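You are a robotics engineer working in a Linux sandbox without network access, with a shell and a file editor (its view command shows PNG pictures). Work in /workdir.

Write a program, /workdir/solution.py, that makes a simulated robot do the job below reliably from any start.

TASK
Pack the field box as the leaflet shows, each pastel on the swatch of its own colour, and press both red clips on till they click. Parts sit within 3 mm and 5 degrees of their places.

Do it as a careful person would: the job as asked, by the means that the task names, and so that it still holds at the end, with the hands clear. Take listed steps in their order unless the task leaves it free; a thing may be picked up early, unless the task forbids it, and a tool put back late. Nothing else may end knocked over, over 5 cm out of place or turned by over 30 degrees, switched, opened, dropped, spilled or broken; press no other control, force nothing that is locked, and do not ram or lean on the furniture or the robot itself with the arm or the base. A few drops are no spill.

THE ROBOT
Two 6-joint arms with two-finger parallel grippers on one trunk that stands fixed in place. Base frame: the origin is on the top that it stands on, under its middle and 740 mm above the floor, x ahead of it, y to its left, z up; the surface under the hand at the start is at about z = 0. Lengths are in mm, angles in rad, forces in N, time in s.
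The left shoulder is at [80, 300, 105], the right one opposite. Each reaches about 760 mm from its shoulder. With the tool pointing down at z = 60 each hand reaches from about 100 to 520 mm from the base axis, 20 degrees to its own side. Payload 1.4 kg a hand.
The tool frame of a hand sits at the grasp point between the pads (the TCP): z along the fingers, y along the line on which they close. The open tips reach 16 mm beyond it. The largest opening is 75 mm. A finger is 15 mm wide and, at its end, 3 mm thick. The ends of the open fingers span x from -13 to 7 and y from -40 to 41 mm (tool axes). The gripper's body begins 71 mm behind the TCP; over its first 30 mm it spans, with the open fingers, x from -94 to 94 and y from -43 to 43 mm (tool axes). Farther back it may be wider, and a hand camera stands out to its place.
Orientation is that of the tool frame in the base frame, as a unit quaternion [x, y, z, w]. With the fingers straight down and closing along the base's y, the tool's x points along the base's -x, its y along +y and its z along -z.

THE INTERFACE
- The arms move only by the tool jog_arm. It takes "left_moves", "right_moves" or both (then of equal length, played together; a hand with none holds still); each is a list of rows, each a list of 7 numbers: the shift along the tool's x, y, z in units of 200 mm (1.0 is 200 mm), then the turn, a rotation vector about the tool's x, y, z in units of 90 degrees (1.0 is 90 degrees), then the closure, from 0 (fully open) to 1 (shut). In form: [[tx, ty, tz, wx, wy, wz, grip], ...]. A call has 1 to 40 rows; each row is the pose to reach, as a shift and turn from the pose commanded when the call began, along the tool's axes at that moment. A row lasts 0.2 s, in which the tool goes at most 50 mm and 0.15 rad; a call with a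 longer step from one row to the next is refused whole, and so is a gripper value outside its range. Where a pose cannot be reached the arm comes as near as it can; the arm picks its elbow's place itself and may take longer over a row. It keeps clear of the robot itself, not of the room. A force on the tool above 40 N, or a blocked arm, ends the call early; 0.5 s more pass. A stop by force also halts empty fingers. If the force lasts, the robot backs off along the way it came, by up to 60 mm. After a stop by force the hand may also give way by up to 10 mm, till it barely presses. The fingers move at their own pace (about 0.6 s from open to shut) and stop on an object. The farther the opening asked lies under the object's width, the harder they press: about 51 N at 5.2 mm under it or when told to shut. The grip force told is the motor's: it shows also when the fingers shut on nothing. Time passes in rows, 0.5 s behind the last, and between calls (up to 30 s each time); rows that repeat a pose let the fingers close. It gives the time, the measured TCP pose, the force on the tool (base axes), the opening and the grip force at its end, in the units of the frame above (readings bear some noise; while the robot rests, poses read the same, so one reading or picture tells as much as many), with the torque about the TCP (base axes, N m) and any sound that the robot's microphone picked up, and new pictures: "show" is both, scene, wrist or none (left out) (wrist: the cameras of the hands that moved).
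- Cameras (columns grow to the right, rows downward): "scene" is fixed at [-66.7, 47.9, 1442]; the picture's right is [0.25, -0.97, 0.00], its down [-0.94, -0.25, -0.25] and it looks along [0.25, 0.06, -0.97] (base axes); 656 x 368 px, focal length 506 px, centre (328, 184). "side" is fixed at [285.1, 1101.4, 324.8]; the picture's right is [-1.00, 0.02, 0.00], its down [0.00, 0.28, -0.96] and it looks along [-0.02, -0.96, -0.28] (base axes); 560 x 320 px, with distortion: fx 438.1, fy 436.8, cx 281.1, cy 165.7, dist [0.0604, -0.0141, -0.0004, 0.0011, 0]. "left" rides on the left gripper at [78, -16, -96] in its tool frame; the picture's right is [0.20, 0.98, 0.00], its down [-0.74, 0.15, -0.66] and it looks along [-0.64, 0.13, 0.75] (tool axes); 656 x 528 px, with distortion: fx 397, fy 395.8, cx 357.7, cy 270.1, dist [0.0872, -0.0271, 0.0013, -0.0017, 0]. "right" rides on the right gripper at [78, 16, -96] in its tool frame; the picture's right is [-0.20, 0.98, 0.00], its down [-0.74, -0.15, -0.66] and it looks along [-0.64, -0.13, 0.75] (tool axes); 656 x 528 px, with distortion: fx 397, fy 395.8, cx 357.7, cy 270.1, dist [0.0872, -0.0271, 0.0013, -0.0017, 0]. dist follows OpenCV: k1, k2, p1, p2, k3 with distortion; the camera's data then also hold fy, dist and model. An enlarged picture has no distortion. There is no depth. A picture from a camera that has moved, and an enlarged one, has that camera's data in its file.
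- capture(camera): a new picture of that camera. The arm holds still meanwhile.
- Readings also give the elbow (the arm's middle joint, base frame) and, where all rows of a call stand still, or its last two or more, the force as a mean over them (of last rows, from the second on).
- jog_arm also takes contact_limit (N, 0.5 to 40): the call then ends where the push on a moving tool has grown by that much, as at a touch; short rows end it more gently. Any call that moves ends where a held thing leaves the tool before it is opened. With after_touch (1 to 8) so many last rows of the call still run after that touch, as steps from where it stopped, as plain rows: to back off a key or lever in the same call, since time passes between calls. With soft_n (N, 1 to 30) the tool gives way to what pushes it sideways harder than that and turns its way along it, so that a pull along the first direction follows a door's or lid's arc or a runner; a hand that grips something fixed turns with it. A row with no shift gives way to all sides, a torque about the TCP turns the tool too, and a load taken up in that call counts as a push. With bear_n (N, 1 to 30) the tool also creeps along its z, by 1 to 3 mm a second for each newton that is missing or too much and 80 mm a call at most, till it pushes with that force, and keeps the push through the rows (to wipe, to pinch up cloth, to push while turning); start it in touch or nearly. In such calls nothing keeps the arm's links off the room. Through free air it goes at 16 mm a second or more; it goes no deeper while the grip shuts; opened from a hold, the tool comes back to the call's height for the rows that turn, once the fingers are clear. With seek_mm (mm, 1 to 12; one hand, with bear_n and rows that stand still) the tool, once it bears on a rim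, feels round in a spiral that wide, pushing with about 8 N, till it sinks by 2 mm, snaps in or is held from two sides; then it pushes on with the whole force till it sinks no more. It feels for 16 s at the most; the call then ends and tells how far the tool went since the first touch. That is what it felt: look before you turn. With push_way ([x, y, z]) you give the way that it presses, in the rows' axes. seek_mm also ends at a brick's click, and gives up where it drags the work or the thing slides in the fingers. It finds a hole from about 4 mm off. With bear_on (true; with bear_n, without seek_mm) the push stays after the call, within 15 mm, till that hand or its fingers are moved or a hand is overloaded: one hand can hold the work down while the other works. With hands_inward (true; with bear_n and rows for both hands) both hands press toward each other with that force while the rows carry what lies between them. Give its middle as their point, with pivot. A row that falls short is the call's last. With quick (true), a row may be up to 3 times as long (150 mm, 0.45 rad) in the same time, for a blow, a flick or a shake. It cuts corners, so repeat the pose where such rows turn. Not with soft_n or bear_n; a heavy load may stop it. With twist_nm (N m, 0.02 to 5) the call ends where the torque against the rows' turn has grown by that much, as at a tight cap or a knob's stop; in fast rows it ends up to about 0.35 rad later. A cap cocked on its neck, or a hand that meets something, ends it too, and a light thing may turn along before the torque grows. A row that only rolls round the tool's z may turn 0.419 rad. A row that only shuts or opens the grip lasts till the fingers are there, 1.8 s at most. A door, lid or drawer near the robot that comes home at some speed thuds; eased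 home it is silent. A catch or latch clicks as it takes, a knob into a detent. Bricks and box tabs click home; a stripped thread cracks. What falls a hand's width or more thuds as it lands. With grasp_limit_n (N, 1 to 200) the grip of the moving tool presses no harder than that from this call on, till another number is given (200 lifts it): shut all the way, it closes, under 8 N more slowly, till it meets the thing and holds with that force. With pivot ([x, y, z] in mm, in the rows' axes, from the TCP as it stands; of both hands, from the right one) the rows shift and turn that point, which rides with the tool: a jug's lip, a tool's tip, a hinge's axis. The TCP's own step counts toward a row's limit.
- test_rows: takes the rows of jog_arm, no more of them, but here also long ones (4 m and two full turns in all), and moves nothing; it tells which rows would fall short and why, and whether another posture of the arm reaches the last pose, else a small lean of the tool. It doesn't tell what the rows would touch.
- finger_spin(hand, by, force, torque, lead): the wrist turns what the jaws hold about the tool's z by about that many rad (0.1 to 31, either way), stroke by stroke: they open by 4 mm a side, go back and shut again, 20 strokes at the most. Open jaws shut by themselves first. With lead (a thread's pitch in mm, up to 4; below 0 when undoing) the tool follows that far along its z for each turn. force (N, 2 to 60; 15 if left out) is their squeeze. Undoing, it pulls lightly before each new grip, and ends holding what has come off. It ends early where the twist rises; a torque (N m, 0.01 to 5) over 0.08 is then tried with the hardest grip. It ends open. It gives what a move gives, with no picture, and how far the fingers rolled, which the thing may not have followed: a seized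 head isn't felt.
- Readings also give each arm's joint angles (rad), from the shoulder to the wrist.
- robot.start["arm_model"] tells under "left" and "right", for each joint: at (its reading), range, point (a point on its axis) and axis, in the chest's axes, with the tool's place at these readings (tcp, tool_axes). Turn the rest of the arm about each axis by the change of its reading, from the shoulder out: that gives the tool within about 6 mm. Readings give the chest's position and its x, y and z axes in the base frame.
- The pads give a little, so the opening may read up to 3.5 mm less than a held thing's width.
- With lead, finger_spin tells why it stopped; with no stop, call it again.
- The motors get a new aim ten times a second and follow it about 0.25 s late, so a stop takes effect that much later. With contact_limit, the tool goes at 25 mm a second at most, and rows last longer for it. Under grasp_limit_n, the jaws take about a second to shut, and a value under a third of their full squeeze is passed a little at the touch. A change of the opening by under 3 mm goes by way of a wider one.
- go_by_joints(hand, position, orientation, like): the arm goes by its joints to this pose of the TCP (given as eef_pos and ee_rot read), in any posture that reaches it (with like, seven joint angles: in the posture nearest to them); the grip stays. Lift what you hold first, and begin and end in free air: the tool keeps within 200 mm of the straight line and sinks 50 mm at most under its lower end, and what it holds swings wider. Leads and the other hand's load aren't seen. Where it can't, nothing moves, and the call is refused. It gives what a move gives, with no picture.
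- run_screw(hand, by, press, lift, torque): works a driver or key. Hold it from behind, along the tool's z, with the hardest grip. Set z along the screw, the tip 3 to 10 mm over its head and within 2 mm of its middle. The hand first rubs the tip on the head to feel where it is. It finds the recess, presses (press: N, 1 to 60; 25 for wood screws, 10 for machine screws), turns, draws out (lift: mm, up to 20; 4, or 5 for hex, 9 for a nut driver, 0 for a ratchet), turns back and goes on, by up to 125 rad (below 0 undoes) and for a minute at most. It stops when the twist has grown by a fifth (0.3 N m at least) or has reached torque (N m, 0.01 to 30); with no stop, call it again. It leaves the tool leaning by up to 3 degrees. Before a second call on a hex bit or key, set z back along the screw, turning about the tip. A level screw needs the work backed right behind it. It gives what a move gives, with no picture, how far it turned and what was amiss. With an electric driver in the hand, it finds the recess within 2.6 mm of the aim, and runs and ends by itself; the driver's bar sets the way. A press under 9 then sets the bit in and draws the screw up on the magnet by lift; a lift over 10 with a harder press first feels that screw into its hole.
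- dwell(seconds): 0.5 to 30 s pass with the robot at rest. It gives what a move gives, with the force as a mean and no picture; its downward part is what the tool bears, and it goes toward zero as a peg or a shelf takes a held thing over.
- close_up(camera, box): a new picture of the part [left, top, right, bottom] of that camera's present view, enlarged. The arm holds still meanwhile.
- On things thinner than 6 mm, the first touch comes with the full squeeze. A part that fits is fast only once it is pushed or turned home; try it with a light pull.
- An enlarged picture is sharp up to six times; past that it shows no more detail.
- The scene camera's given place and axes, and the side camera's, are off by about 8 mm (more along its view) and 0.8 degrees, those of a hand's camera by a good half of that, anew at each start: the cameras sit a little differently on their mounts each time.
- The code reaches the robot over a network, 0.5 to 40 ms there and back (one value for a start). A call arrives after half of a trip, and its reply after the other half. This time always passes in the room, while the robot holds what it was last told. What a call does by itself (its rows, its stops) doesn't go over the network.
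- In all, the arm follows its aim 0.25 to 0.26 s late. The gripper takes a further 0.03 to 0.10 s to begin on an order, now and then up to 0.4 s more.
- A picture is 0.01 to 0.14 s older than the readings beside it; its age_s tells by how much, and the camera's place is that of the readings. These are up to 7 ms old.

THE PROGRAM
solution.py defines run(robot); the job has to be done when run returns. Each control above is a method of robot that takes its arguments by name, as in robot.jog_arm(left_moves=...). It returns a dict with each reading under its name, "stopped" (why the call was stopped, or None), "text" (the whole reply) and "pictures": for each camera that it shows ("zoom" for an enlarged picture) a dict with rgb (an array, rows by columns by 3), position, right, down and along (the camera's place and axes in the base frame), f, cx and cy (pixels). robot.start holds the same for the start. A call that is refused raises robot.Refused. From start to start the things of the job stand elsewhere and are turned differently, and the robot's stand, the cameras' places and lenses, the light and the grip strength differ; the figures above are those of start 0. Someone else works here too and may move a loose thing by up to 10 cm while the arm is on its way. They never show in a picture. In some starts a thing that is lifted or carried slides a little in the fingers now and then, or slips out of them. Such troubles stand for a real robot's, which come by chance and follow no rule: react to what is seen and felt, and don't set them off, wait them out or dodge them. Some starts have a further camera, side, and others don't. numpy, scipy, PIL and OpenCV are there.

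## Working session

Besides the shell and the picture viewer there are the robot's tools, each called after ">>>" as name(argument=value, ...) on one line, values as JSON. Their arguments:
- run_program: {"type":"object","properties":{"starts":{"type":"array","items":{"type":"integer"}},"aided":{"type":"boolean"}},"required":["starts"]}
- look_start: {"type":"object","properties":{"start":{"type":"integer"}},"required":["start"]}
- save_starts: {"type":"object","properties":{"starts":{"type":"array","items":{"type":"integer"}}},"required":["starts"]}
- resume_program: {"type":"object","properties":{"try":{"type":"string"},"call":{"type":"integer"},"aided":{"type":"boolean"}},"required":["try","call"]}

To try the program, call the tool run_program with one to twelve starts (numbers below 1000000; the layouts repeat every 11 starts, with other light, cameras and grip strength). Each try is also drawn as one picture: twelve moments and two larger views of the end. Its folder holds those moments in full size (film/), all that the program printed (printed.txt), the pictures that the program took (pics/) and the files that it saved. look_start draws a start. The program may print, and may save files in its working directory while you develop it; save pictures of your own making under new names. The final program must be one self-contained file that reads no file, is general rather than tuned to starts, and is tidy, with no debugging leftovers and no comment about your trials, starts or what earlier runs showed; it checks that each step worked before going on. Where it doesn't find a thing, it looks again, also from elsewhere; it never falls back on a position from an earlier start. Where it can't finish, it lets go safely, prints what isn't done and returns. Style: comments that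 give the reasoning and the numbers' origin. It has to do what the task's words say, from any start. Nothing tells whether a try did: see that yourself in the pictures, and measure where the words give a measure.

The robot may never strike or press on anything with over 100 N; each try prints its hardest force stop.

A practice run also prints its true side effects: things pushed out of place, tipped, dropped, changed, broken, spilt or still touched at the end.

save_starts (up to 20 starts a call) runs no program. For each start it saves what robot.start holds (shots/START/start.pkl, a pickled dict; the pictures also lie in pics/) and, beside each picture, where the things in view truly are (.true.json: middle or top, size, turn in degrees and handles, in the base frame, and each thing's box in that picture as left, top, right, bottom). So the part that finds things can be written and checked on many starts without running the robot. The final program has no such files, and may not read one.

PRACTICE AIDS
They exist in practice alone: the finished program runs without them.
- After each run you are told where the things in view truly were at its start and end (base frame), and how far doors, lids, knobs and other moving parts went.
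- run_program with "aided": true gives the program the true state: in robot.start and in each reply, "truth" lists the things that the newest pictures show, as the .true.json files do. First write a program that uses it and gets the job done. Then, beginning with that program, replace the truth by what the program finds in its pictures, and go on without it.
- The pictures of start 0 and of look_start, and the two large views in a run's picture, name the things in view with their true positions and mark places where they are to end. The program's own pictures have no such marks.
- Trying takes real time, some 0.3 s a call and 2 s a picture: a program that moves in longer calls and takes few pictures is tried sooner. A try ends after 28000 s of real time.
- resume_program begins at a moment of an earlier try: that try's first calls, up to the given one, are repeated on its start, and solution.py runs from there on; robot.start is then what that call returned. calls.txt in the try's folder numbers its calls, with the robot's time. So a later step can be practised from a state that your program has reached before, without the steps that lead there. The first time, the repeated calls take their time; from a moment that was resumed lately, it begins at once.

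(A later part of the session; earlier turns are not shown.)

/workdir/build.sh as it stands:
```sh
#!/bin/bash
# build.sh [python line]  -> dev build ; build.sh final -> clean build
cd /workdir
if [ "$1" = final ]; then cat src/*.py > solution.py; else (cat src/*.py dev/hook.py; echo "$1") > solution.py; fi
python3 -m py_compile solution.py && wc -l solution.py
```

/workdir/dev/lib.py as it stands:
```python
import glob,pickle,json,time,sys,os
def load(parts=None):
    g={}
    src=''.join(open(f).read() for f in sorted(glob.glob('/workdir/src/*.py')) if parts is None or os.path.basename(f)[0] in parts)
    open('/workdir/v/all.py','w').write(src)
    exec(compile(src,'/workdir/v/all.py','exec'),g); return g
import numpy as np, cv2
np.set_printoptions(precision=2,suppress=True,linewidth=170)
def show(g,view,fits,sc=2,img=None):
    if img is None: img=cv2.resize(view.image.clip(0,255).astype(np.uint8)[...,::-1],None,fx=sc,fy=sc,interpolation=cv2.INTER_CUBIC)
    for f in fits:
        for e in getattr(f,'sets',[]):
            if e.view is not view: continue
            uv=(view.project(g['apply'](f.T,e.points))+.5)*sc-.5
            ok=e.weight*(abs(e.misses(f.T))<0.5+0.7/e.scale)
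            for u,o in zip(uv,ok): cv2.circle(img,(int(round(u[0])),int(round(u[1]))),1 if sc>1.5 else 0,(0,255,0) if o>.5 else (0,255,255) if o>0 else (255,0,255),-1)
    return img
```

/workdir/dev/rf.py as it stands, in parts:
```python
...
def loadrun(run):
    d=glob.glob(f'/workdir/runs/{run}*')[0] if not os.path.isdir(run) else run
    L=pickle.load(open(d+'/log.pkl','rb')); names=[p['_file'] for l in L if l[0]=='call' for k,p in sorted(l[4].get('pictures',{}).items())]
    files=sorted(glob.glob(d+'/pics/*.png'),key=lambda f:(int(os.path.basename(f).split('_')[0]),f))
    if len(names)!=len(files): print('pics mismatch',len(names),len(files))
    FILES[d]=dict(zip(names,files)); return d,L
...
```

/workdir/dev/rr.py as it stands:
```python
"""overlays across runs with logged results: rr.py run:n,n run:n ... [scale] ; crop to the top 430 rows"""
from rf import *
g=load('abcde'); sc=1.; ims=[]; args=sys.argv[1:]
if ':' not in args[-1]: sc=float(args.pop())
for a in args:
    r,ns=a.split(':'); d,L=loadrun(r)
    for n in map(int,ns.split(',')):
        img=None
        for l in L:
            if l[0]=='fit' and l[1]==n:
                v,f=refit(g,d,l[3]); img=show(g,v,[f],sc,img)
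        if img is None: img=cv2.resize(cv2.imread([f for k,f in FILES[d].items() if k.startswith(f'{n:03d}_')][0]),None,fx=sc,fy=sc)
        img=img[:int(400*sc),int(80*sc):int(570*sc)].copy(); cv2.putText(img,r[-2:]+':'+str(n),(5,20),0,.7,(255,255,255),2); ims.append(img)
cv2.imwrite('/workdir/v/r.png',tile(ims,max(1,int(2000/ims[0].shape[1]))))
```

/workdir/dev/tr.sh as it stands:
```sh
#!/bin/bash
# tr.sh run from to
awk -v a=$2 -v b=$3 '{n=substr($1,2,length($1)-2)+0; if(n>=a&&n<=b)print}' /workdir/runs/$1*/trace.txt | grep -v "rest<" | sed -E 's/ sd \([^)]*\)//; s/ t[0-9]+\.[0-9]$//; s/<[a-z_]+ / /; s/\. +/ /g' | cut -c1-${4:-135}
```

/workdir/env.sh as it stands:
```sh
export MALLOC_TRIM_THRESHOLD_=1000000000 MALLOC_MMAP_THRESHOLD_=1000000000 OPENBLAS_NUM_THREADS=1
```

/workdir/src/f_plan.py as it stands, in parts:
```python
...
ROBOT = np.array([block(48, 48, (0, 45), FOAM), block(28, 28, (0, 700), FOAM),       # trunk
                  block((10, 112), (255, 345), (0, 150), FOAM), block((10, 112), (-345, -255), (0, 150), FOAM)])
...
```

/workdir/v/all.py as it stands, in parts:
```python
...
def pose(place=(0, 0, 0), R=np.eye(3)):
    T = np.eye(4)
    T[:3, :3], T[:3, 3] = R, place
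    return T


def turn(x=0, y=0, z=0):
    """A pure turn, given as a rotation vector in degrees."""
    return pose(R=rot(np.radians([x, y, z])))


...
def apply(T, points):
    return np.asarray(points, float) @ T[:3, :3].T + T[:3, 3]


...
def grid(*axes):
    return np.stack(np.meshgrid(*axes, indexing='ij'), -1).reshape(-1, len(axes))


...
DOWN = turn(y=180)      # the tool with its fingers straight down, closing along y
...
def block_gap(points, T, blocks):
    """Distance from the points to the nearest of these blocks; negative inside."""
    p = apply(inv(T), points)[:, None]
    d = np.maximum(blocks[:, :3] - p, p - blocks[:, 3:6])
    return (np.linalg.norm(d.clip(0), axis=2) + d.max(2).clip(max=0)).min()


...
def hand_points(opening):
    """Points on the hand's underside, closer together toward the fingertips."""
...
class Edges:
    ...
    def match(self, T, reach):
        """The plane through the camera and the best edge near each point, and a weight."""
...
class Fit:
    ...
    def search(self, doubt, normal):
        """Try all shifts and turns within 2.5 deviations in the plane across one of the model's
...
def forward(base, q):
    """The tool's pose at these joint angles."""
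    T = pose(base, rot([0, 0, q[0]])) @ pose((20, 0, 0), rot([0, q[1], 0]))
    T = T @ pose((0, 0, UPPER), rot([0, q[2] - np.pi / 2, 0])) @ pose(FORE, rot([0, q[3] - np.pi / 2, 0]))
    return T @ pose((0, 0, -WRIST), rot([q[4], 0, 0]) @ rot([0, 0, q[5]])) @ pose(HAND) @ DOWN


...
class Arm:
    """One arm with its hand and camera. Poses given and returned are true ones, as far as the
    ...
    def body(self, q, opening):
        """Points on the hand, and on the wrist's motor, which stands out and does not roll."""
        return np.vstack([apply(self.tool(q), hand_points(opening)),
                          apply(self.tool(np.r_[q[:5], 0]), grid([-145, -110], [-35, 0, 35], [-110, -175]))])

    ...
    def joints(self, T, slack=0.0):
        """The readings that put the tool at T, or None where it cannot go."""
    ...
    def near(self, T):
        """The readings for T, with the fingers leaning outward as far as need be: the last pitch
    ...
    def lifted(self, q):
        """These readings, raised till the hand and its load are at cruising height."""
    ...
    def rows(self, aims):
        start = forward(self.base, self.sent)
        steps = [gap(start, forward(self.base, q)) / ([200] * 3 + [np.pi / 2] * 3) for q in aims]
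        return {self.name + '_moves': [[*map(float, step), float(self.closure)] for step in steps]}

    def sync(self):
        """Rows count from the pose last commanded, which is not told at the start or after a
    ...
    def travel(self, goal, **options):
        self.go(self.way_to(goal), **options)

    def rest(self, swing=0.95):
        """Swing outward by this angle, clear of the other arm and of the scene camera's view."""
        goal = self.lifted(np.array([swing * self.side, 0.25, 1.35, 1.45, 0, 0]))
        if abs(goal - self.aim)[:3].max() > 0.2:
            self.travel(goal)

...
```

View /workdir/v/r.png

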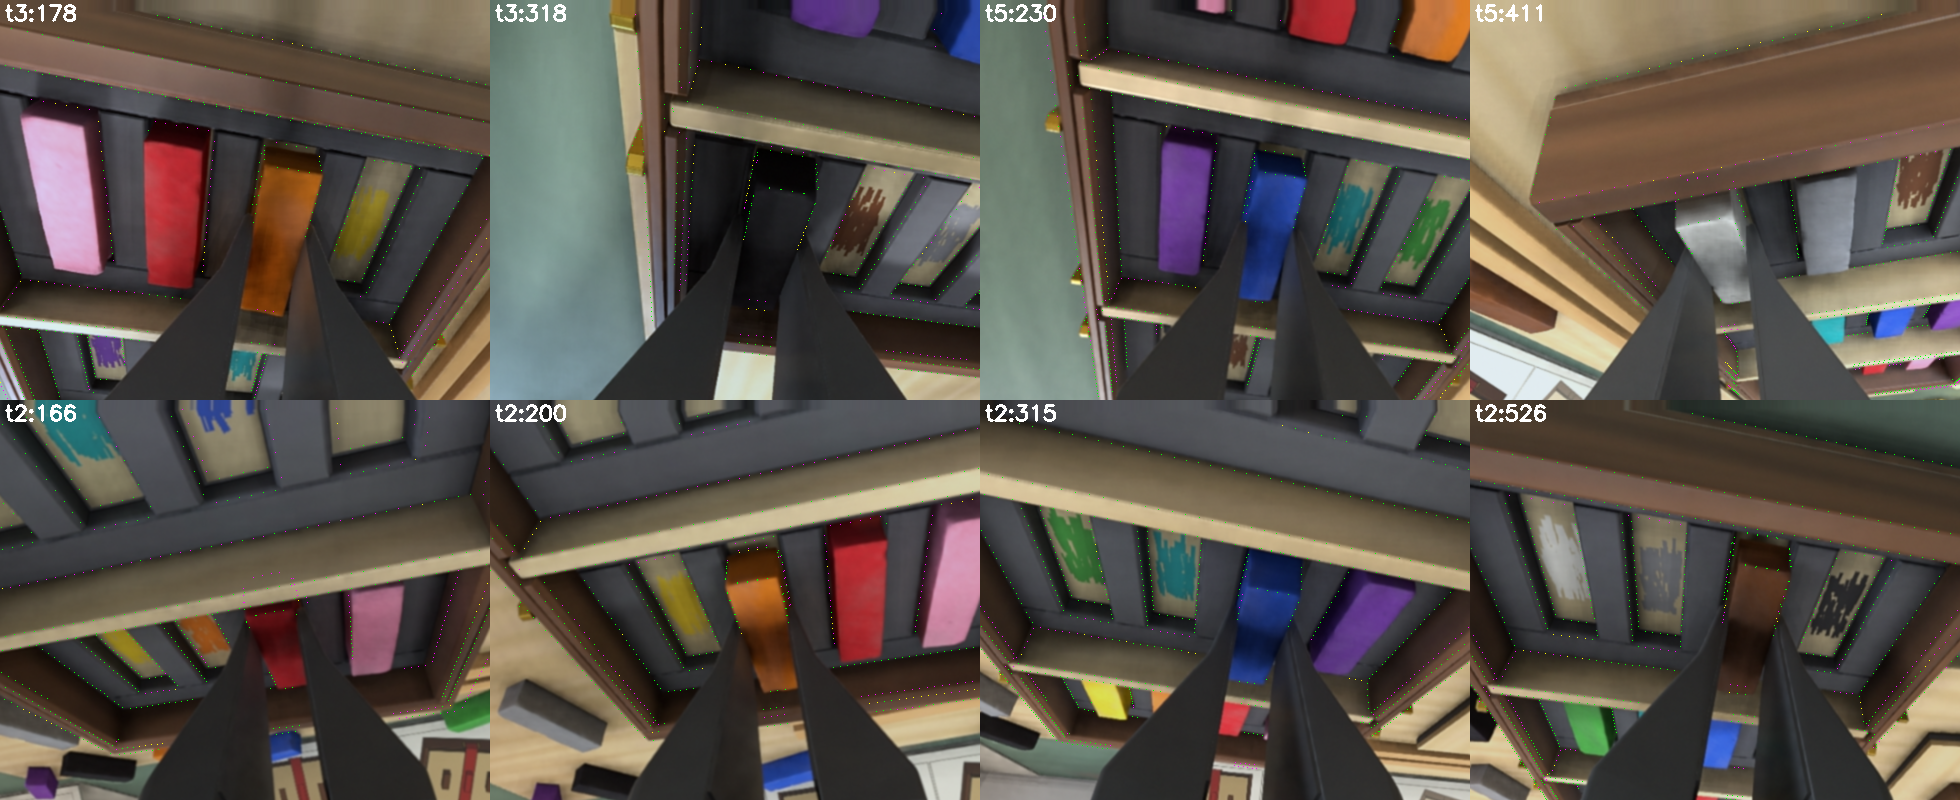

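```bash
cd /workdir/dev; . ../env.sh; cat > t41.py <<'E'
from rf import *
import re,collections
for run in sys.argv[1:]:
    d,L=loadrun(run); print('==',run); c=collections.Counter()
    for l in L:
        if l[0]=='call' and l[1]>0:
            t=l[4]['text']; extra=[x for x in t.split('\n') if not re.match(r'(time_s|left_|right_|chest|heard)',x) and not re.search('picture|camera|\.png',x)]
            k=re.sub(r'[-\d.]+','#',' '.join(extra))
            if k and c[k]<2: print(l[1],l[2],' '.join(extra)[:330])
            c[k]+=1
    print([v for k,v in c.items()])
E
python3 t41.py 016_start5 016_start8
```

```text
== 016_start5
3 jog_arm left joints allow a turn about the tool's z of: [2.094, -2.094]
4 jog_arm left joints allow a turn about the tool's z of: [2.094, -2.094]
5 jog_arm right joints allow a turn about the tool's z of: [2.094, -2.094]
6 capture taken
7 capture taken
8 close_up 2.22 times; it has an f, cx and cy of its own
9 close_up 2.22 times; it has an f, cx and cy of its own
21 jog_arm right joints allow a turn about the tool's z of: [1.571, -2.618]
128 jog_arm left hand out of reach, approached as far as the arm can: row 2 (row 2: the arm would meet the robot's body; short by 4.0 mm and 0.0 rad) left joints allow a turn about the tool's z of: [0.0, -1.92]
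129 jog_arm left hand out of reach, approached as far as the arm can: row 1 (row 1: the arm would meet the robot's body; short by 10.0 mm and 0.017 rad) left joints allow a turn about the tool's z of: [0.0, -2.443]
588 jog_arm right joints allow a turn about the tool's z of: [0.349, -3.84] stopped in row 8 (right hand): the held thing left the tool; the commanded pose is now the measured one
[3, 332, 113, 58, 184, 4, 1]
== 016_start8
3 jog_arm left joints allow a turn about the tool's z of: [2.094, -2.094]
4 jog_arm left joints allow a turn about the tool's z of: [2.094, -2.094]
5 jog_arm right joints allow a turn about the tool's z of: [2.094, -2.094]
6 capture taken
7 capture taken
8 close_up 2.85 times; it has an f, cx and cy of its own
9 close_up 2.85 times; it has an f, cx and cy of its own
21 jog_arm right joints allow a turn about the tool's z of: [1.571, -2.618]
104 jog_arm left joints allow a turn about the tool's z of: [1.92, -2.269] stopped in row 11 (left hand): the held thing left the tool; the commanded pose is now the measured one
326 jog_arm right hand out of reach, approached as far as the arm can: row 2 (row 2: the arm would meet the robot's body; short by 4.0 mm and 0.0 rad) right joints allow a turn about the tool's z of: [1.047, -0.175]
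327 jog_arm right hand out of reach, approached as far as the arm can: row 2 (row 2: the arm would meet the robot's body; short by 10.0 mm and 0.0 rad) right joints allow a turn about the tool's z of: [0.873, -0.175]
347 jog_arm right hand out of reach, approached as far as the arm can: row 1 (row 1: joint 4 at its end (1 is at the shoulder); short by 12.0 mm and 0.0 rad) right joints allow a turn about the tool's z of: [2.269, -1.745]
501 jog_arm left hand out of reach, approached as far as the arm can: row 3 (row 3: the arm would meet the robot's body; short by 5.0 mm and 0.0 rad) left joints allow a turn about the tool's z of: [0.0, 0.0]
502 jog_arm left hand out of reach, approached as far as the arm can: row 1 (row 1: the arm would meet the robot's body; short by 5.0 mm and 0.017 rad) left joints allow a turn about the tool's z of: [0.0, 0.0]
506 jog_arm left hand out of reach, approached as far as the arm can: row 3 (row 3: joint 4 at its end (1 is at the shoulder); short by 11.0 mm and 0.0 rad) left joints allow a turn about the tool's z of: [0.0, -4.014]
518 jog_arm left hand out of reach, approached as far as the arm can: row 16 (row 16: joint 4 at its end (1 is at the shoulder); short by 4.0 mm and 0.017 rad) left joints allow a turn about the tool's z of: [0.0, -1.047]
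539 jog_arm right hand out of reach, approached as far as the arm can: row 19 (row 19: joint 4 at its end (1 is at the shoulder); short by 4.0 mm and 0.0 rad) right joints allow a turn about the tool's z of: [0.0, -1.396]
746 jog_arm right joints allow a turn about the tool's z of: [0.524, -3.491] stopped in row 7 (right hand): the held thing left the tool; the commanded pose is now the measured one
[8, 319, 180, 54, 194, 1, 13, 3, 3, 2, 1]/workdir/dev/t41.py:7: SyntaxWarning: invalid escape sequence '\.'
  t=l[4]['text']; extra=[x for x in t.split('\n') if not re.match(r'(time_s|left_|right_|chest|heard)',x) and not re.search('picture|camera|\.png',x)]
```

```bash
cd /workdir; dev/tr.sh 016_start5 125 131 118; dev/tr.sh 016_start8 322 328 118; dev/tr.sh 016_start8 497 503 118; grep -h "CHOOSE yellow" runs/016_start5/trace.txt runs/016_start8/trace.txt | cut -c1-110; grep "CHOOSE purple\|CHOOSE brown" runs/016_start8/trace.txt | cut -c1-110;  grep -h "offsets" runs/016_start5/trace.txt | tail -1;  grep -h "offsets" runs/016_start8/trace.txt | tail -1
```

```text
[126] l pick n47 at [ 49 136 92.] err (-0.8 -0.2 0.7 | 0.1 -0.0 -0.0) F [1 0 0.] w37.2 t428
[126]   fit sight sup 1.00 n75 d (-0.2 -2.5 1.9 | -2.4 0.9 0.6)
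[127] l pick n11 at [ 48 136 41.] err (0.2 -0.3 -0.2 | 0.1 -0.1 0.0) F [-1 0 0.] w37.2 t430
[127]   fit sight sup 0.96 n75 d (-1.2 -0.3 0.9 | -0.9 1.1 -0.3)
[128] l pick n11 at [ 48 136 39.] err (0.1 -0.4 13.1 | -0.5 -0.3 -0.0) F [-0 -1 1.] w37.2 t432
[129] l grip n2 at [ 47 137 39.] err (-0.6 0.4 12.5 | -0.0 -0.1 -0.0) F [-0 -0 -1.] w18.8 t433
[131] l insert n24 at [349 306 101.] err (-1.6 -3.0 7.0 | -1.2 0.9 -0.0) F [ 0 -1 -0.] w0.0 t439
[131]   fit see_load sup 0.06 n40 d (1.4 -0.1 0.7 | 0.0 0.6 0.2)
[131]   fit see_load sup 0.08 n40 d (2.7 -0.2 0.2 | -0.0 -0.5 0.3)
[131] SETBACK the yellow pastel is not in the fingers as it should be
[322] survey box [291 207.1   8.3] -87.6 missing []
[322] PACK purple pastel
[322] CHOOSE purple pastel right at [  43 -153 0.] side 180 pitch -20 cost 6.2 open 31 room 13.3
[325] r pick n32 at [  63 -156 91.] err (-0.9 0.2 3.7 | 0.2 0.3 -0.1) F [0 0 0.] w31.4 t985
[325]   fit sight sup 0.78 n75 d (-1.8 3.0 2.2 | 0.8 0.7 -0.1)
[326] r pick n10 at [  63 -153 48.] err (0.1 -0.2 6.5 | 0.1 -0.4 -0.1) F [-0 1 1.] w31.4 t986
[326]   fit sight sup 0.76 n75 d (-0.0 1.0 0.2 | 0.1 -0.1 0.0)
[327] r pick n11 at [  62 -154 45.] err (-0.7 -1.6 19.4 | -0.3 0.1 -0.1) F [ 0 -0 1.] w31.4 t987
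[328] r grip n2 at [  61 -153 45.] err (-1.5 -0.7 19.1 | 0.0 0.1 -0.1) F [ 0 0 -1.] w13.5 t988
[328] SETBACK the fingers missed the purple pastel
[498] survey box [290.6 207.1   8.3] -87.7 missing []
[498] PACK brown pastel
[498] CHOOSE brown pastel left at [132 221 0.] side 180 pitch 0 cost 9.3 open 39 room 2.1
[500] l pick n47 at [134 219 93.] err (0.1 -0.1 0.4 | 0.1 -0.1 -0.0) F [ 0 0 -0.] w39.5 t1501
[500]   fit sight sup 1.00 n54 d (-1.1 -2.9 0.6 | 0.3 0.6 -0.0)
[501] l pick n11 at [133 212 46.] err (0.7 -3.7 5.8 | -1.1 -0.2 0.0) F [ 1 -1 2.] w39.5 t1502
[501]   fit sight sup 1.00 n54 d (-1.3 -0.5 -0.0 | 0.2 0.0 0.1)
[502] l pick n11 at [134 213 46.] err (2.4 -2.7 21.7 | -1.2 -0.3 -0.0) F [-0 -1 1.] w39.5 t1503
[503] l grip n2 at [133 216 44.] err (1.7 0.2 20.1 | -0.5 -0.3 0.2) F [-1 1 -0.] w21.2 t1504
[503] SETBACK the fingers missed the brown pastel
[110] CHOOSE yellow pastel left at [ 47. 121.   0.] side 90 pitch 0 cost 5.0 open 70 room 18.5
[124] CHOOSE yellow pastel left at [ 47. 122.   0.] side 0 pitch 0 cost 8.4 open 36 room 6.1
[145] CHOOSE yellow pastel left at [ 46. 122.   0.] side 0 pitch 0 cost 8.4 open 36 room 7.7
[163] CHOOSE yellow pastel left at [ 40. 121.   0.] side 270 pitch 10 cost 5.7 open 70 room 9.8
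[175] CHOOSE yellow pastel left at [260. 420.   8.] side 180 pitch 0 cost 0.0 open 31 room 27.1
[478] CHOOSE yellow pastel left at [44. 96.  0.] side 0 pitch -20 cost 12.1 open 39 room 6.4
[493] CHOOSE yellow pastel left at [43. 94.  0.] side 180 pitch 20 cost 12.4 open 40 room 14.1
[513] CHOOSE yellow pastel left at [43. 91.  0.] side 180 pitch 20 cost 2.8 open 31 room 3.7
[241] CHOOSE yellow pastel right at [ 428. -189.    4.] side 0 pitch 0 cost 0.0 open 31 room 9.4
[258] CHOOSE yellow pastel right at [ 427. -189.    5.] side 180 pitch 0 cost 0.0 open 31 room 8.6
[267] CHOOSE yellow pastel left at [260. -20.   8.] side 0 pitch 0 cost 0.0 open 31 room 34.5
[286] CHOOSE yellow pastel left at [261. -19.   8.] side 0 pitch 0 cost 0.0 open 31 room 36.9
[304] CHOOSE yellow pastel left at [261. -19.   8.] side 90 pitch 0 cost 5.0 open 70 room 21.4
[616] CHOOSE yellow pastel right at [260. -19.   8.] side 180 pitch 0 cost 0.0 open 31 room 22.4
[627] CHOOSE yellow pastel left at [140. 160.   0.] side 180 pitch 0 cost 0.0 open 31 room 13.8
[322] CHOOSE purple pastel right at [  43. -153.    0.] side 180 pitch -20 cost 6.2 open 31 room 13.3
[340] CHOOSE purple pastel right at [  43. -153.    0.] side 0 pitch 0 cost 0.0 open 31 room 14.1
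[350] CHOOSE purple pastel left at [160. 120.   0.] side 180 pitch 0 cost 0.0 open 31 room 17.8
[364] CHOOSE purple pastel right at [  43. -153.    0.] side 0 pitch 0 cost 0.0 open 31 room 15.7
[378] CHOOSE purple pastel right at [  43. -153.    0.] side 0 pitch 0 cost 0.0 open 31 room 15.6
[444] CHOOSE brown pastel left at [133. 218.   0.] side 0 pitch 10 cost 13.4 open 42 room 2.6
[460] CHOOSE brown pastel left at [132. 220.   0.] side 0 pitch 0 cost 9.3 open 39 room 4.0
[478] CHOOSE brown pastel right at [132. 221.   0.] side 180 pitch -20 cost 8.8 open 36 room 3.5
[498] CHOOSE brown pastel left at [132. 221.   0.] side 180 pitch 0 cost 9.3 open 39 room 2.1
[645] CHOOSE purple pastel right at [  43. -153.    0.] side 180 pitch -20 cost 6.2 open 31 room 12.6
[665] CHOOSE purple pastel right at [  43. -153.    0.] side 0 pitch 0 cost 0.0 open 31 room 14.0
[678] CHOOSE purple pastel right at [  43. -153.    0.] side 0 pitch 0 cost 0.0 open 31 room 14.8
[696] CHOOSE purple pastel right at [  43. -153.    0.] side 180 pitch -20 cost 6.2 open 31 room 13.7
[715] CHOOSE brown pastel right at [132. 221.   0.] side 0 pitch 0 cost 6.0 open 36 room 2.3
[727] CHOOSE brown pastel right at [132. 221.   0.] side 0 pitch 0 cost 6.0 open 36 room 2.1
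[740] CHOOSE brown pastel right at [132. 221.   0.] side 0 pitch 0 cost 6.0 open 36 room 2.4
[760] CHOOSE brown pastel left at [133. 229.   0.] side 180 pitch -10 cost 15.8 open 42 room 0.7
[27] offsets [-0.4 -0.1 -0.2 -0.9  1.1 -4.6] [-0.   0.6 -0.5 -0.8  1.1  0.9] box [301.3 203.9   8. ] [  0.    0.  -89.8]
[29] offsets [ 2.1  0.3  0.4  2.3 -0.2 -0.6] [ 2.2  0.7 -0.5 -1.4 -1.5 -1. ] box [291.1 207.4   7.9] [ -0.1   0.  -87.8]
```

```bash
cd /workdir/dev; . ../env.sh; python3 rr.py 016_start5:126,127,131,176 016_start8:324,325,347,500 1.0; ls ../runs/016_start5/*.jpg | head -40 | xargs -n1 basename | tr '\n' ' '
```

```text
plan_011.jpg plan_036.jpg plan_073.jpg plan_124.jpg plan_145.jpg plan_163.jpg plan_185.jpg plan_190.jpg plan_221.jpg plan_253.jpg plan_282.jpg plan_299.jpg plan_307.jpg plan_315.jpg plan_334.jpg plan_352.jpg plan_360.jpg plan_368.jpg plan_373.jpg plan_402.jpg plan_442.jpg plan_461.jpg plan_478.jpg plan_493.jpg plan_513.jpg plan_534.jpg plan_564.jpg plan_582.jpg plan_601.jpg plan_606.jpg plan_624.jpg plan_632.jpg plan_640.jpg plan_658.jpg plan_676.jpg Traceback (most recent call last):
  File "/workdir/dev/rr.py", line 12, in <module>
    if img is None: img=cv2.resize(cv2.imread([f for k,f in FILES[d].items() if k.startswith(f'{n:03d}_')][0]),None,fx=sc,fy=sc)
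                                              ~~~~~~~~~~~~~~~~~~~~~~~~~~~~~~~~~~~~~~~~~~~~~~~~~~~~~~~~~~~~^^^
IndexError: list index out of range
```

View /workdir/v/r.png

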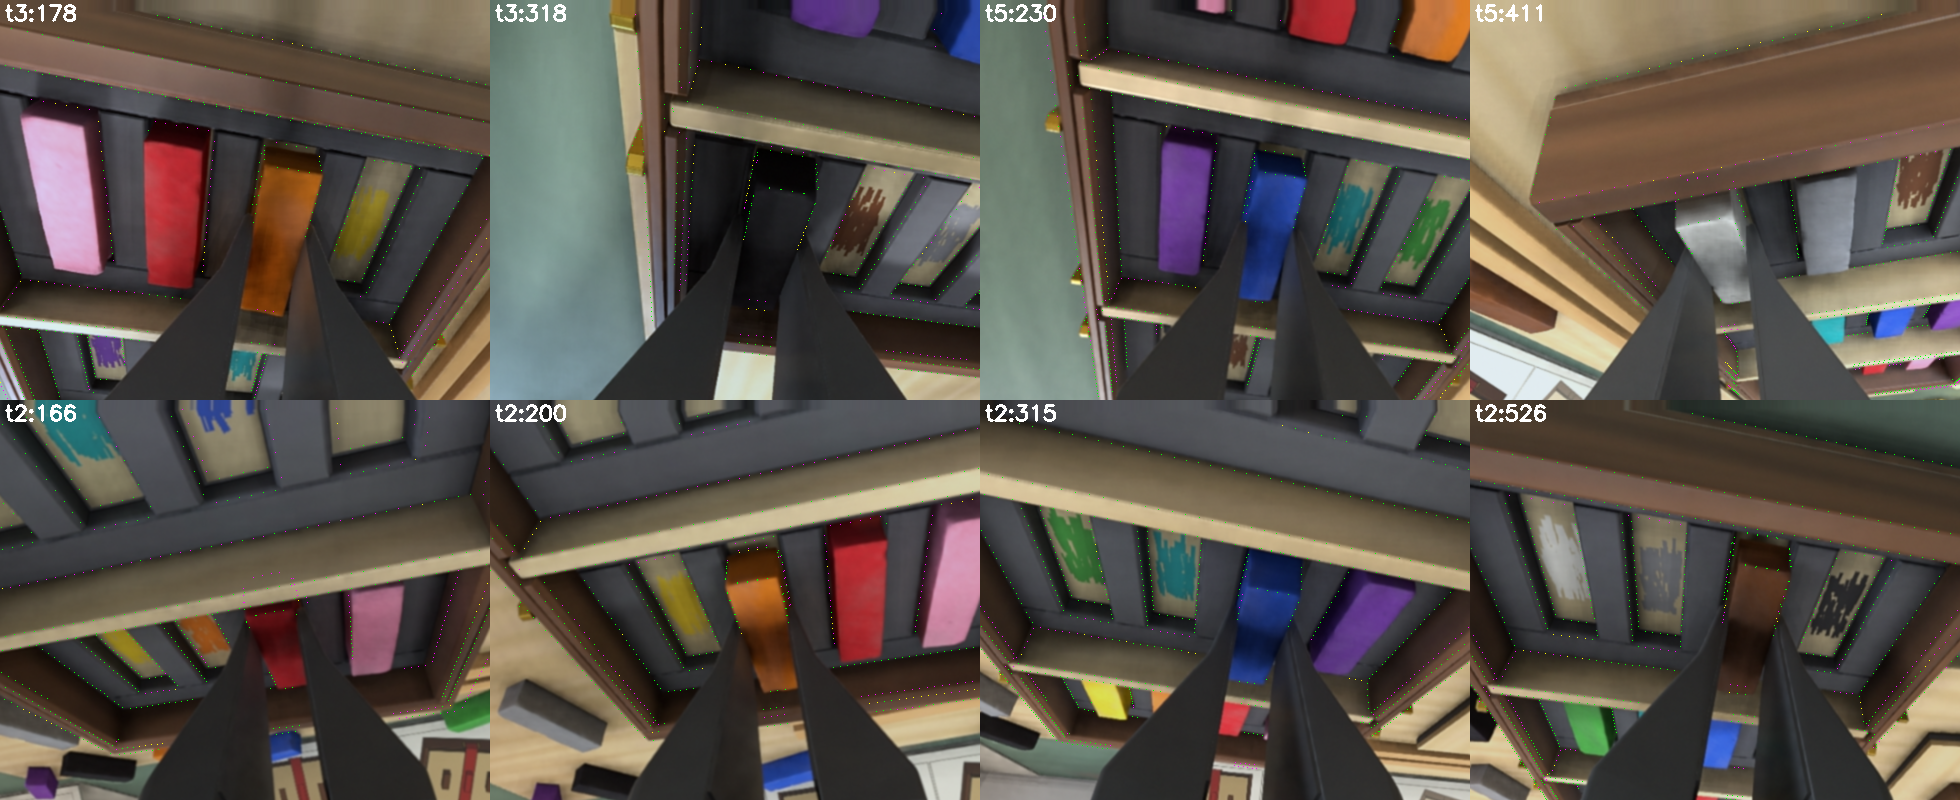

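```bash
cd /workdir; cat > /tmp/exp.py <<'E'
def run(robot):
    import pickle
    rnd=np.random.default_rng(1); out=[]
    arms=[Arm(robot,'left'),Arm(robot,'right')]
    for a in arms: a.sync()
    for a in arms: a.rest()
    shown=0
    for a,o in (arms,arms[::-1]):
        home=a.lifted(np.array([0,0.25,1.35,1.45,0,0])); a.travel(home)
        n=0
        while n<700:
            P=np.array([rnd.uniform(0,240),a.side*rnd.uniform(-160,420),rnd.uniform(14,30) if n%4 else rnd.uniform(30,110)])
            T=pose(P)@turn(z=rnd.uniform(0,360))@turn(x=rnd.choice([0,0,0,-18,18]))@DOWN@turn(y=rnd.choice([0,0,-10,10,-20,20,-30,30]))
            q=a.joints(T,0.04)
            if q is None: continue
            g=block_gap(a.body(q,35),np.eye(4),ROBOT)
            if g<0 or g>70: continue
            n+=1
            top=a.near(pose((0,0,60))@T)
            path=list(np.linspace(a.aim,top,7)[1:])+[q]
            try: r=robot.test_rows(**a.rows(path)); t=r['text']
            except robot.Refused as e: t='REFUSED '+str(e); r={}
            if shown<6 and ('short' in t or shown<1): print(list(r),t[:420]); shown+=1
            out.append((a.name,q,path,t))
        a.rest()
    pickle.dump(out,open('tests.pkl','wb'))
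E
./build.sh "$(cat /tmp/exp.py)"
```

```text
1841 solution.py
```

>>> run_program(starts=[8])

```text
start 8: the program crashed; ended at 14 s after 85 calls; force stops 0; side effects: none; picture: runs/017_start8/film.png
truly, at the start (base frame, mm): field box middle [297.0, 200.0, 28.0], turned -90.0 degrees; chunky pastel middle [413.0, -194.0, 17.0], turned 87.0 degrees; chunky pastel middle [595.0, -106.0, 9.0], turned -109.0 degrees; chunky pastel middle [219.0, -25.0, 17.0], turned -166.0 degrees; chunky pastel middle [471.0, -92.0, 17.0], turned 148.0 degrees; chunky pastel middle [166.0, -121.0, 9.0], turned 15.0 degrees; chunky pastel middle [366.0, -3.0, 17.0], turned -58.0 degrees; chunky pastel middle [459.0, -6.0, 17.0], turned -7.0 degrees; chunky pastel middle [35.0, -149.0, 9.0], turned 170.0 degrees; chunky pastel middle [464.0, -148.0, 17.0], turned -22.0 degrees; chunky pastel middle [302.0, -93.0, 17.0], turned -5.0 degrees; chunky pastel middle [140.0, 216.0, 9.0], turned -38.0 degrees; chunky pastel middle [74.0, 75.0, 9.0], turned 168.0 degrees; foam-lined cover middle [228.0, 585.0, 22.0], turned 159.0 degrees; foam-lined cover middle [355.0, 450.0, 22.0], turned 0.0 degrees; foam-lined cover middle [463.0, 450.0, 22.0], turned 0.0 degrees
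truly, at the end (base frame, mm): field box middle [297.0, 200.0, 28.0], turned -90.0 degrees; chunky pastel middle [413.0, -194.0, 17.0], turned 87.0 degrees; chunky pastel middle [595.0, -106.0, 9.0], turned -109.0 degrees; chunky pastel middle [219.0, -25.0, 17.0], turned -166.0 degrees; chunky pastel middle [471.0, -92.0, 17.0], turned 148.0 degrees; chunky pastel middle [166.0, -121.0, 9.0], turned 15.0 degrees; chunky pastel middle [366.0, -3.0, 17.0], turned -58.0 degrees; chunky pastel middle [459.0, -6.0, 17.0], turned -7.0 degrees; chunky pastel middle [35.0, -149.0, 9.0], turned 170.0 degrees; chunky pastel middle [464.0, -148.0, 17.0], turned -22.0 degrees; chunky pastel middle [302.0, -93.0, 17.0], turned -5.0 degrees; chunky pastel middle [140.0, 216.0, 9.0], turned -38.0 degrees; chunky pastel middle [74.0, 75.0, 9.0], turned 168.0 degrees; foam-lined cover middle [228.0, 585.0, 22.0], turned 159.0 degrees; foam-lined cover middle [355.0, 450.0, 22.0], turned 0.0 degrees; foam-lined cover middle [463.0, 450.0, 22.0], turned 0.0 degrees
['stopped', 'text', 'left hand would fall short', 'pictures'] left hand would fall short: row 6, 7 (row 6: the arm would meet the robot's body; short by 4.0 mm and 0.0 rad; no clear posture reaches the last pose from here)
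['stopped', 'text', 'left hand would fall short', 'pictures'] left hand would fall short: row 6, 7 (row 6: the arm would meet the robot's body; short by 7.0 mm and 0.035 rad; no clear posture reaches the last pose from here; it does with the tool turned by [-0.175, 0.489, 0.0] rad about the base axes)
['stopped', 'text', 'left hand would fall short', 'pictures'] left hand would fall short: row 7 (row 7: the arm would meet the robot's body; short by 58.0 mm and 0.0 rad; no clear posture reaches the last pose from here)
['stopped', 'text', 'left hand would fall short', 'pictures'] left hand would fall short: row 7 (row 7: the arm would meet the robot's body; short by 8.0 mm and 0.0 rad; no clear posture reaches the last pose from here; it does with the tool turned by [0.401, 0.279, -0.192] rad about the base axes)
['stopped', 'text', 'left hand would fall short', 'pictures'] left hand would fall short: row 6, 7 (row 6: the arm would meet the robot's body; short by 5.0 mm and 0.052 rad; no clear posture reaches the last pose from here; it does with the tool turned by [0.122, 0.209, 0.087] rad about the base axes)
['stopped', 'text', 'left hand would fall short', 'pictures'] left hand would fall short: row 6, 7 (row 6: joint 6 at its end (1 is at the shoulder); short by 19.0 mm and 2.321 rad; no clear posture reaches the last pose from here)
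Traceback (most recent call last):
  File "solution.py", line 1834, in run
    top=a.near(pose((0,0,60))@T)
  File "solution.py", line 913, in near
    raise Setback(f'the {self.name} arm does not reach that far')
<run_path>.Setback: the left arm does not reach that far
```

```bash
cd /workdir; python3 - <<'E'
s=open('/tmp/exp.py').read()
s=s.replace("            top=a.near(pose((0,0,60))@T)\n","            top=a.joints(pose((0,0,30))@T)\n            top=q if top is None else top\n").replace("if shown<6 and ('short' in t or shown<1)","if shown<1 and 'short' not in t").replace("a.side*rnd","a.side*rnd").replace("out.append((a.name,q,path,t))","out.append((a.name,q,path,t)); n%50 or pickle.dump(out,open('tests.pkl','wb'))")
s=s.replace("path=list(np.linspace(a.aim,top,7)[1:])+[q]","mid=np.r_[top[0],a.aim[1:4],top[4:]]; path=list(np.linspace(a.aim,mid,4)[1:])+list(np.linspace(mid,top,4)[1:])+[q]")
open('/tmp/exp.py','w').write(s)
E
./build.sh "$(cat /tmp/exp.py)"
```

```text
1842 solution.py
```

>>> run_program(starts=[8])

```text
start 8: the program ran to its end; ended at 56 s after 1408 calls; force stops 0; side effects: none; picture: runs/018_start8/film.png
truly, at the start (base frame, mm): field box middle [297.0, 200.0, 28.0], turned -90.0 degrees; chunky pastel middle [413.0, -194.0, 17.0], turned 87.0 degrees; chunky pastel middle [595.0, -106.0, 9.0], turned -109.0 degrees; chunky pastel middle [219.0, -25.0, 17.0], turned -166.0 degrees; chunky pastel middle [471.0, -92.0, 17.0], turned 148.0 degrees; chunky pastel middle [166.0, -121.0, 9.0], turned 15.0 degrees; chunky pastel middle [366.0, -3.0, 17.0], turned -58.0 degrees; chunky pastel middle [459.0, -6.0, 17.0], turned -7.0 degrees; chunky pastel middle [35.0, -149.0, 9.0], turned 170.0 degrees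; chunky pastel middle [464.0, -148.0, 17.0], turned -22.0 degrees; chunky pastel middle [302.0, -93.0, 17.0], turned -5.0 degrees; chunky pastel middle [140.0, 216.0, 9.0], turned -38.0 degrees; chunky pastel middle [74.0, 75.0, 9.0], turned 168.0 degrees; foam-lined cover middle [228.0, 585.0, 22.0], turned 159.0 degrees; foam-lined cover middle [355.0, 450.0, 22.0], turned 0.0 degrees; foam-lined cover middle [463.0, 450.0, 22.0], turned 0.0 degrees
truly, at the end (base frame, mm): field box middle [297.0, 200.0, 28.0], turned -90.0 degrees; chunky pastel middle [413.0, -194.0, 17.0], turned 87.0 degrees; chunky pastel middle [595.0, -106.0, 9.0], turned -109.0 degrees; chunky pastel middle [219.0, -25.0, 17.0], turned -166.0 degrees; chunky pastel middle [471.0, -92.0, 17.0], turned 148.0 degrees; chunky pastel middle [166.0, -121.0, 9.0], turned 15.0 degrees; chunky pastel middle [366.0, -3.0, 17.0], turned -58.0 degrees; chunky pastel middle [459.0, -6.0, 17.0], turned -7.0 degrees; chunky pastel middle [35.0, -149.0, 9.0], turned 170.0 degrees; chunky pastel middle [464.0, -148.0, 17.0], turned -22.0 degrees; chunky pastel middle [302.0, -93.0, 17.0], turned -5.0 degrees; chunky pastel middle [140.0, 216.0, 9.0], turned -38.0 degrees; chunky pastel middle [74.0, 75.0, 9.0], turned 168.0 degrees; foam-lined cover middle [228.0, 585.0, 22.0], turned 159.0 degrees; foam-lined cover middle [355.0, 450.0, 22.0], turned 0.0 degrees; foam-lined cover middle [463.0, 450.0, 22.0], turned 0.0 degrees
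['stopped', 'text', 'every row is in reach', 'pictures'] every row is in reach
```

```bash
cd /workdir/dev; . ../env.sh; cat > t42.py <<'E'
from rf import *
import re,collections
g=load(); globals().update({k:v for k,v in g.items() if k[0]!='_'})
D=pickle.load(open('/workdir/runs/018_start8/tests.pkl','rb'))
c=collections.Counter(); X=[]
for name,q,path,t in D:
    m=re.search(r'\(row (\d+): ([^;]*);',t); k=(name,'ok') if not m else (name,m.group(1),m.group(2)[:30],'noposture' if 'no clear' in t else 'other')
    c[k]+=1
    base=np.array([60,300*(1 if name=='left' else -1),105.]); T=forward(base,q)
    bad=None if m and 'body' not in t else (bool(m) and ('7' in t.split('(')[0]))
    pts=np.vstack([apply(T,hand_points(35)),apply(forward(base,np.r_[q[:5],0]),grid([-145,-110],[-35,0,35],[-110,-175]))])
    s=1 if name=='left' else -1
    X.append((bad,block_gap(pts,np.eye(4),ROBOT[:2]),block_gap(pts,np.eye(4),ROBOT[2:]),T[0,3],T[1,3]*s,T[2,3]))
for k in sorted(c): print(k,c[k])
X=np.array([x for x in X if x[0] is not None],float)
for col,nm in((1,'trunk'),(2,'shoulder')):
    other=X[:,3-col]>70
    print(nm,[(lo,'%d/%d'%(X[s,0].sum(),s.sum())) for lo in range(0,70,7) for s in [other&(X[:,col]>=lo)&(X[:,col]<lo+7)]])
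img=np.full((700,1300,3),255,np.uint8)
for b,_,_,x,y,z in X: cv2.circle(img,(int(900-y*2),int(600-x*2)),4,(0,0,255) if b else (0,160,0),-1 if z<31 else 1)
for y,x in((0,0),(300,60)): cv2.drawMarker(img,(900-2*y,600-2*x),(0,0,0))
cv2.imwrite('/workdir/v/a.png',img)
E
python3 t42.py
```

```text
('left', '3', 'joint 4 at its end (1 is at th', 'noposture') 16
('left', '3', 'joint 4 at its end (1 is at th', 'other') 23
('left', '3', "the arm would meet the robot's", 'noposture') 28
('left', '3', "the arm would meet the robot's", 'other') 17
('left', '4', "the arm would meet the robot's", 'noposture') 6
('left', '4', "the arm would meet the robot's", 'other') 2
('left', '5', 'joint 6 at its end (1 is at th', 'other') 1
('left', '5', "the arm would meet the robot's", 'noposture') 3
('left', '6', "the arm would meet the robot's", 'noposture') 60
('left', '6', "the arm would meet the robot's", 'other') 8
('left', '7', "the arm would meet the robot's", 'noposture') 41
('left', '7', "the arm would meet the robot's", 'other') 4
('left', 'ok') 491
('right', '2', "the arm would meet the robot's", 'other') 1
('right', '3', 'joint 4 at its end (1 is at th', 'noposture') 10
('right', '3', 'joint 4 at its end (1 is at th', 'other') 17
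('right', '3', 'joint 4, 6 at its end (1 is at', 'noposture') 4
('right', '3', 'joint 4, 6 at its end (1 is at', 'other') 4
('right', '3', "the arm would meet the robot's", 'noposture') 21
('right', '3', "the arm would meet the robot's", 'other') 14
('right', '4', 'joint 4 at its end (1 is at th', 'noposture') 1
('right', '4', "the arm would meet the robot's", 'noposture') 6
('right', '4', "the arm would meet the robot's", 'other') 1
('right', '5', "the arm would meet the robot's", 'noposture') 4
('right', '5', "the arm would meet the robot's", 'other') 2
('right', '6', "the arm would meet the robot's", 'noposture') 80
('right', '6', "the arm would meet the robot's", 'other') 8
('right', '7', "the arm would meet the robot's", 'noposture') 40
('right', '7', "the arm would meet the robot's", 'other') 1
('right', 'ok') 486
trunk [(0, '23/49'), (7, '9/38'), (14, '4/42'), (21, '2/39'), (28, '0/30'), (35, '0/40'), (42, '0/44'), (49, '0/37'), (56, '0/35'), (63, '0/42')]
shoulder [(0, '67/99'), (7, '40/80'), (14, '27/62'), (21, '17/62'), (28, '5/59'), (35, '4/66'), (42, '3/56'), (49, '1/62'), (56, '0/50'), (63, '1/42')]
```

View /workdir/v/a.png

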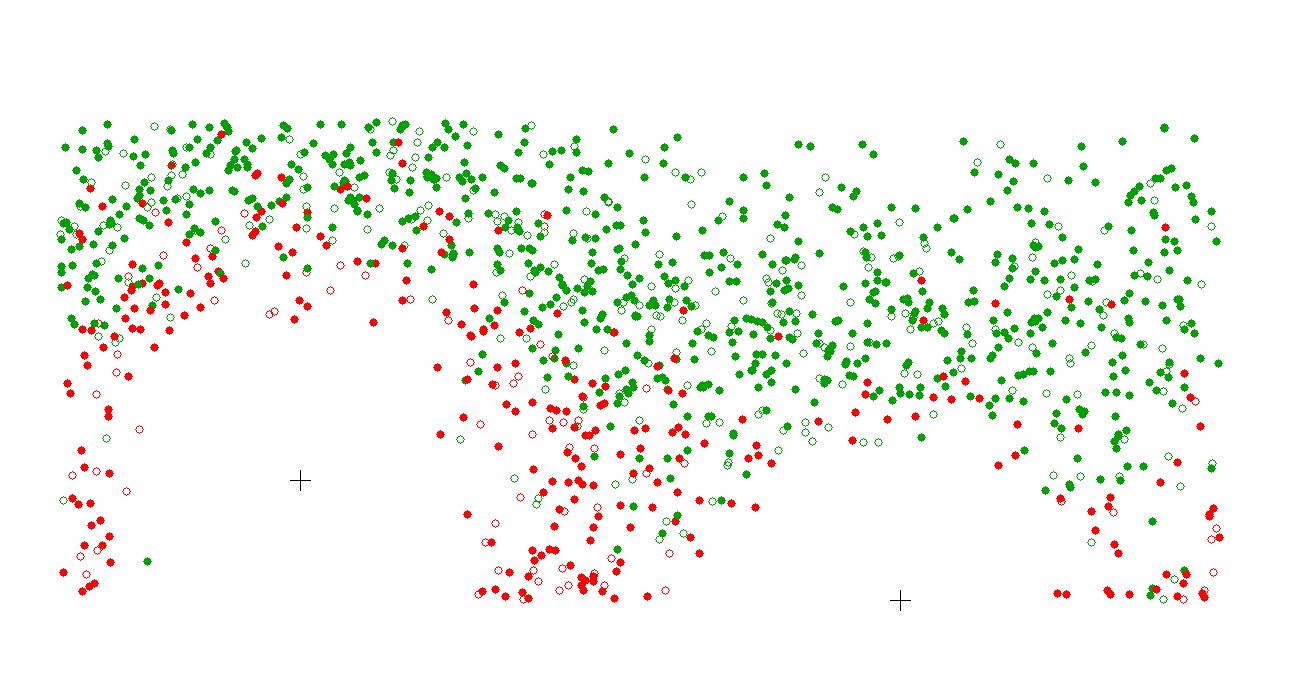

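```bash
cd /workdir/dev; . ../env.sh; cat > t43.py <<'E'
from rf import *
import re
from scipy.optimize import differential_evolution
g=load(); globals().update({k:v for k,v in g.items() if k[0]!='_'})
D=pickle.load(open('/workdir/runs/018_start8/tests.pkl','rb'))
P=[];B=[]
for name,q,path,t in D:
    m=re.search(r'\(row (\d+): ([^;]*);',t)
    if m and (int(m.group(1))<6 or 'body' not in t): continue
    s=1 if name=='left' else -1; base=np.array([60,300*s,105.]); T=forward(base,q)
    pts=np.vstack([apply(T,hand_points(35)),apply(forward(base,np.r_[q[:5],0]),grid([-145,-110],[-35,0,35],[-110,-175]))])
    pts[:,1]=abs(pts[:,1]); P.append(pts[::2]); B.append(bool(m) and '7' in t.split('(')[0])
P=np.array(P,np.float32);B=np.array(B)
def gp(b):
    b=np.array(b,np.float32); d=np.maximum(b[:3]-P,P-b[3:]); return (np.linalg.norm(d.clip(0),axis=2)+d.max(2).clip(max=0)).min(1)
def model(x):
    return np.min([gp((-x[0],-x[0],0,x[0],x[0],x[1])),gp((-x[2],-x[2],0,x[2],x[2],700)),gp((60-x[3],300-x[4],0,60+x[3],300+x[4],x[5])),gp((60-x[6],300-x[7],-50,60+x[6],300+x[7],x[8]))],0)-x[9]
def loss(x): m=model(x); return np.log1p(np.exp(np.where(B,m,-m)/4)).mean()
from scipy.optimize import minimize
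r=minimize(loss,[48,45,28,50,45,150,36,100,10,12],method='Powell',options=dict(maxfev=900,xtol=.5))
print(r.x.round(),r.fun); m=model(r.x); print(len(B),B.sum(),[(lo,'%d/%d'%(B[s].sum(),s.sum())) for lo in range(-20,40,5) for s in [(m>=lo)&(m<lo+5)]])
E
time python3 t43.py
```

```text
[ 77.  39.  31.  72.  56. 160.  44. 135.  62.  -6.] 0.2536218181901519
1219 236 [(-20, '6/7'), (-15, '27/32'), (-10, '37/58'), (-5, '62/98'), (0, '39/96'), (5, '26/120'), (10, '6/101'), (15, '5/104'), (20, '0/120'), (25, '0/84'), (30, '0/89'), (35, '0/72')]
real	1m57.445s
user	1m56.731s
sys	0m0.188s
```

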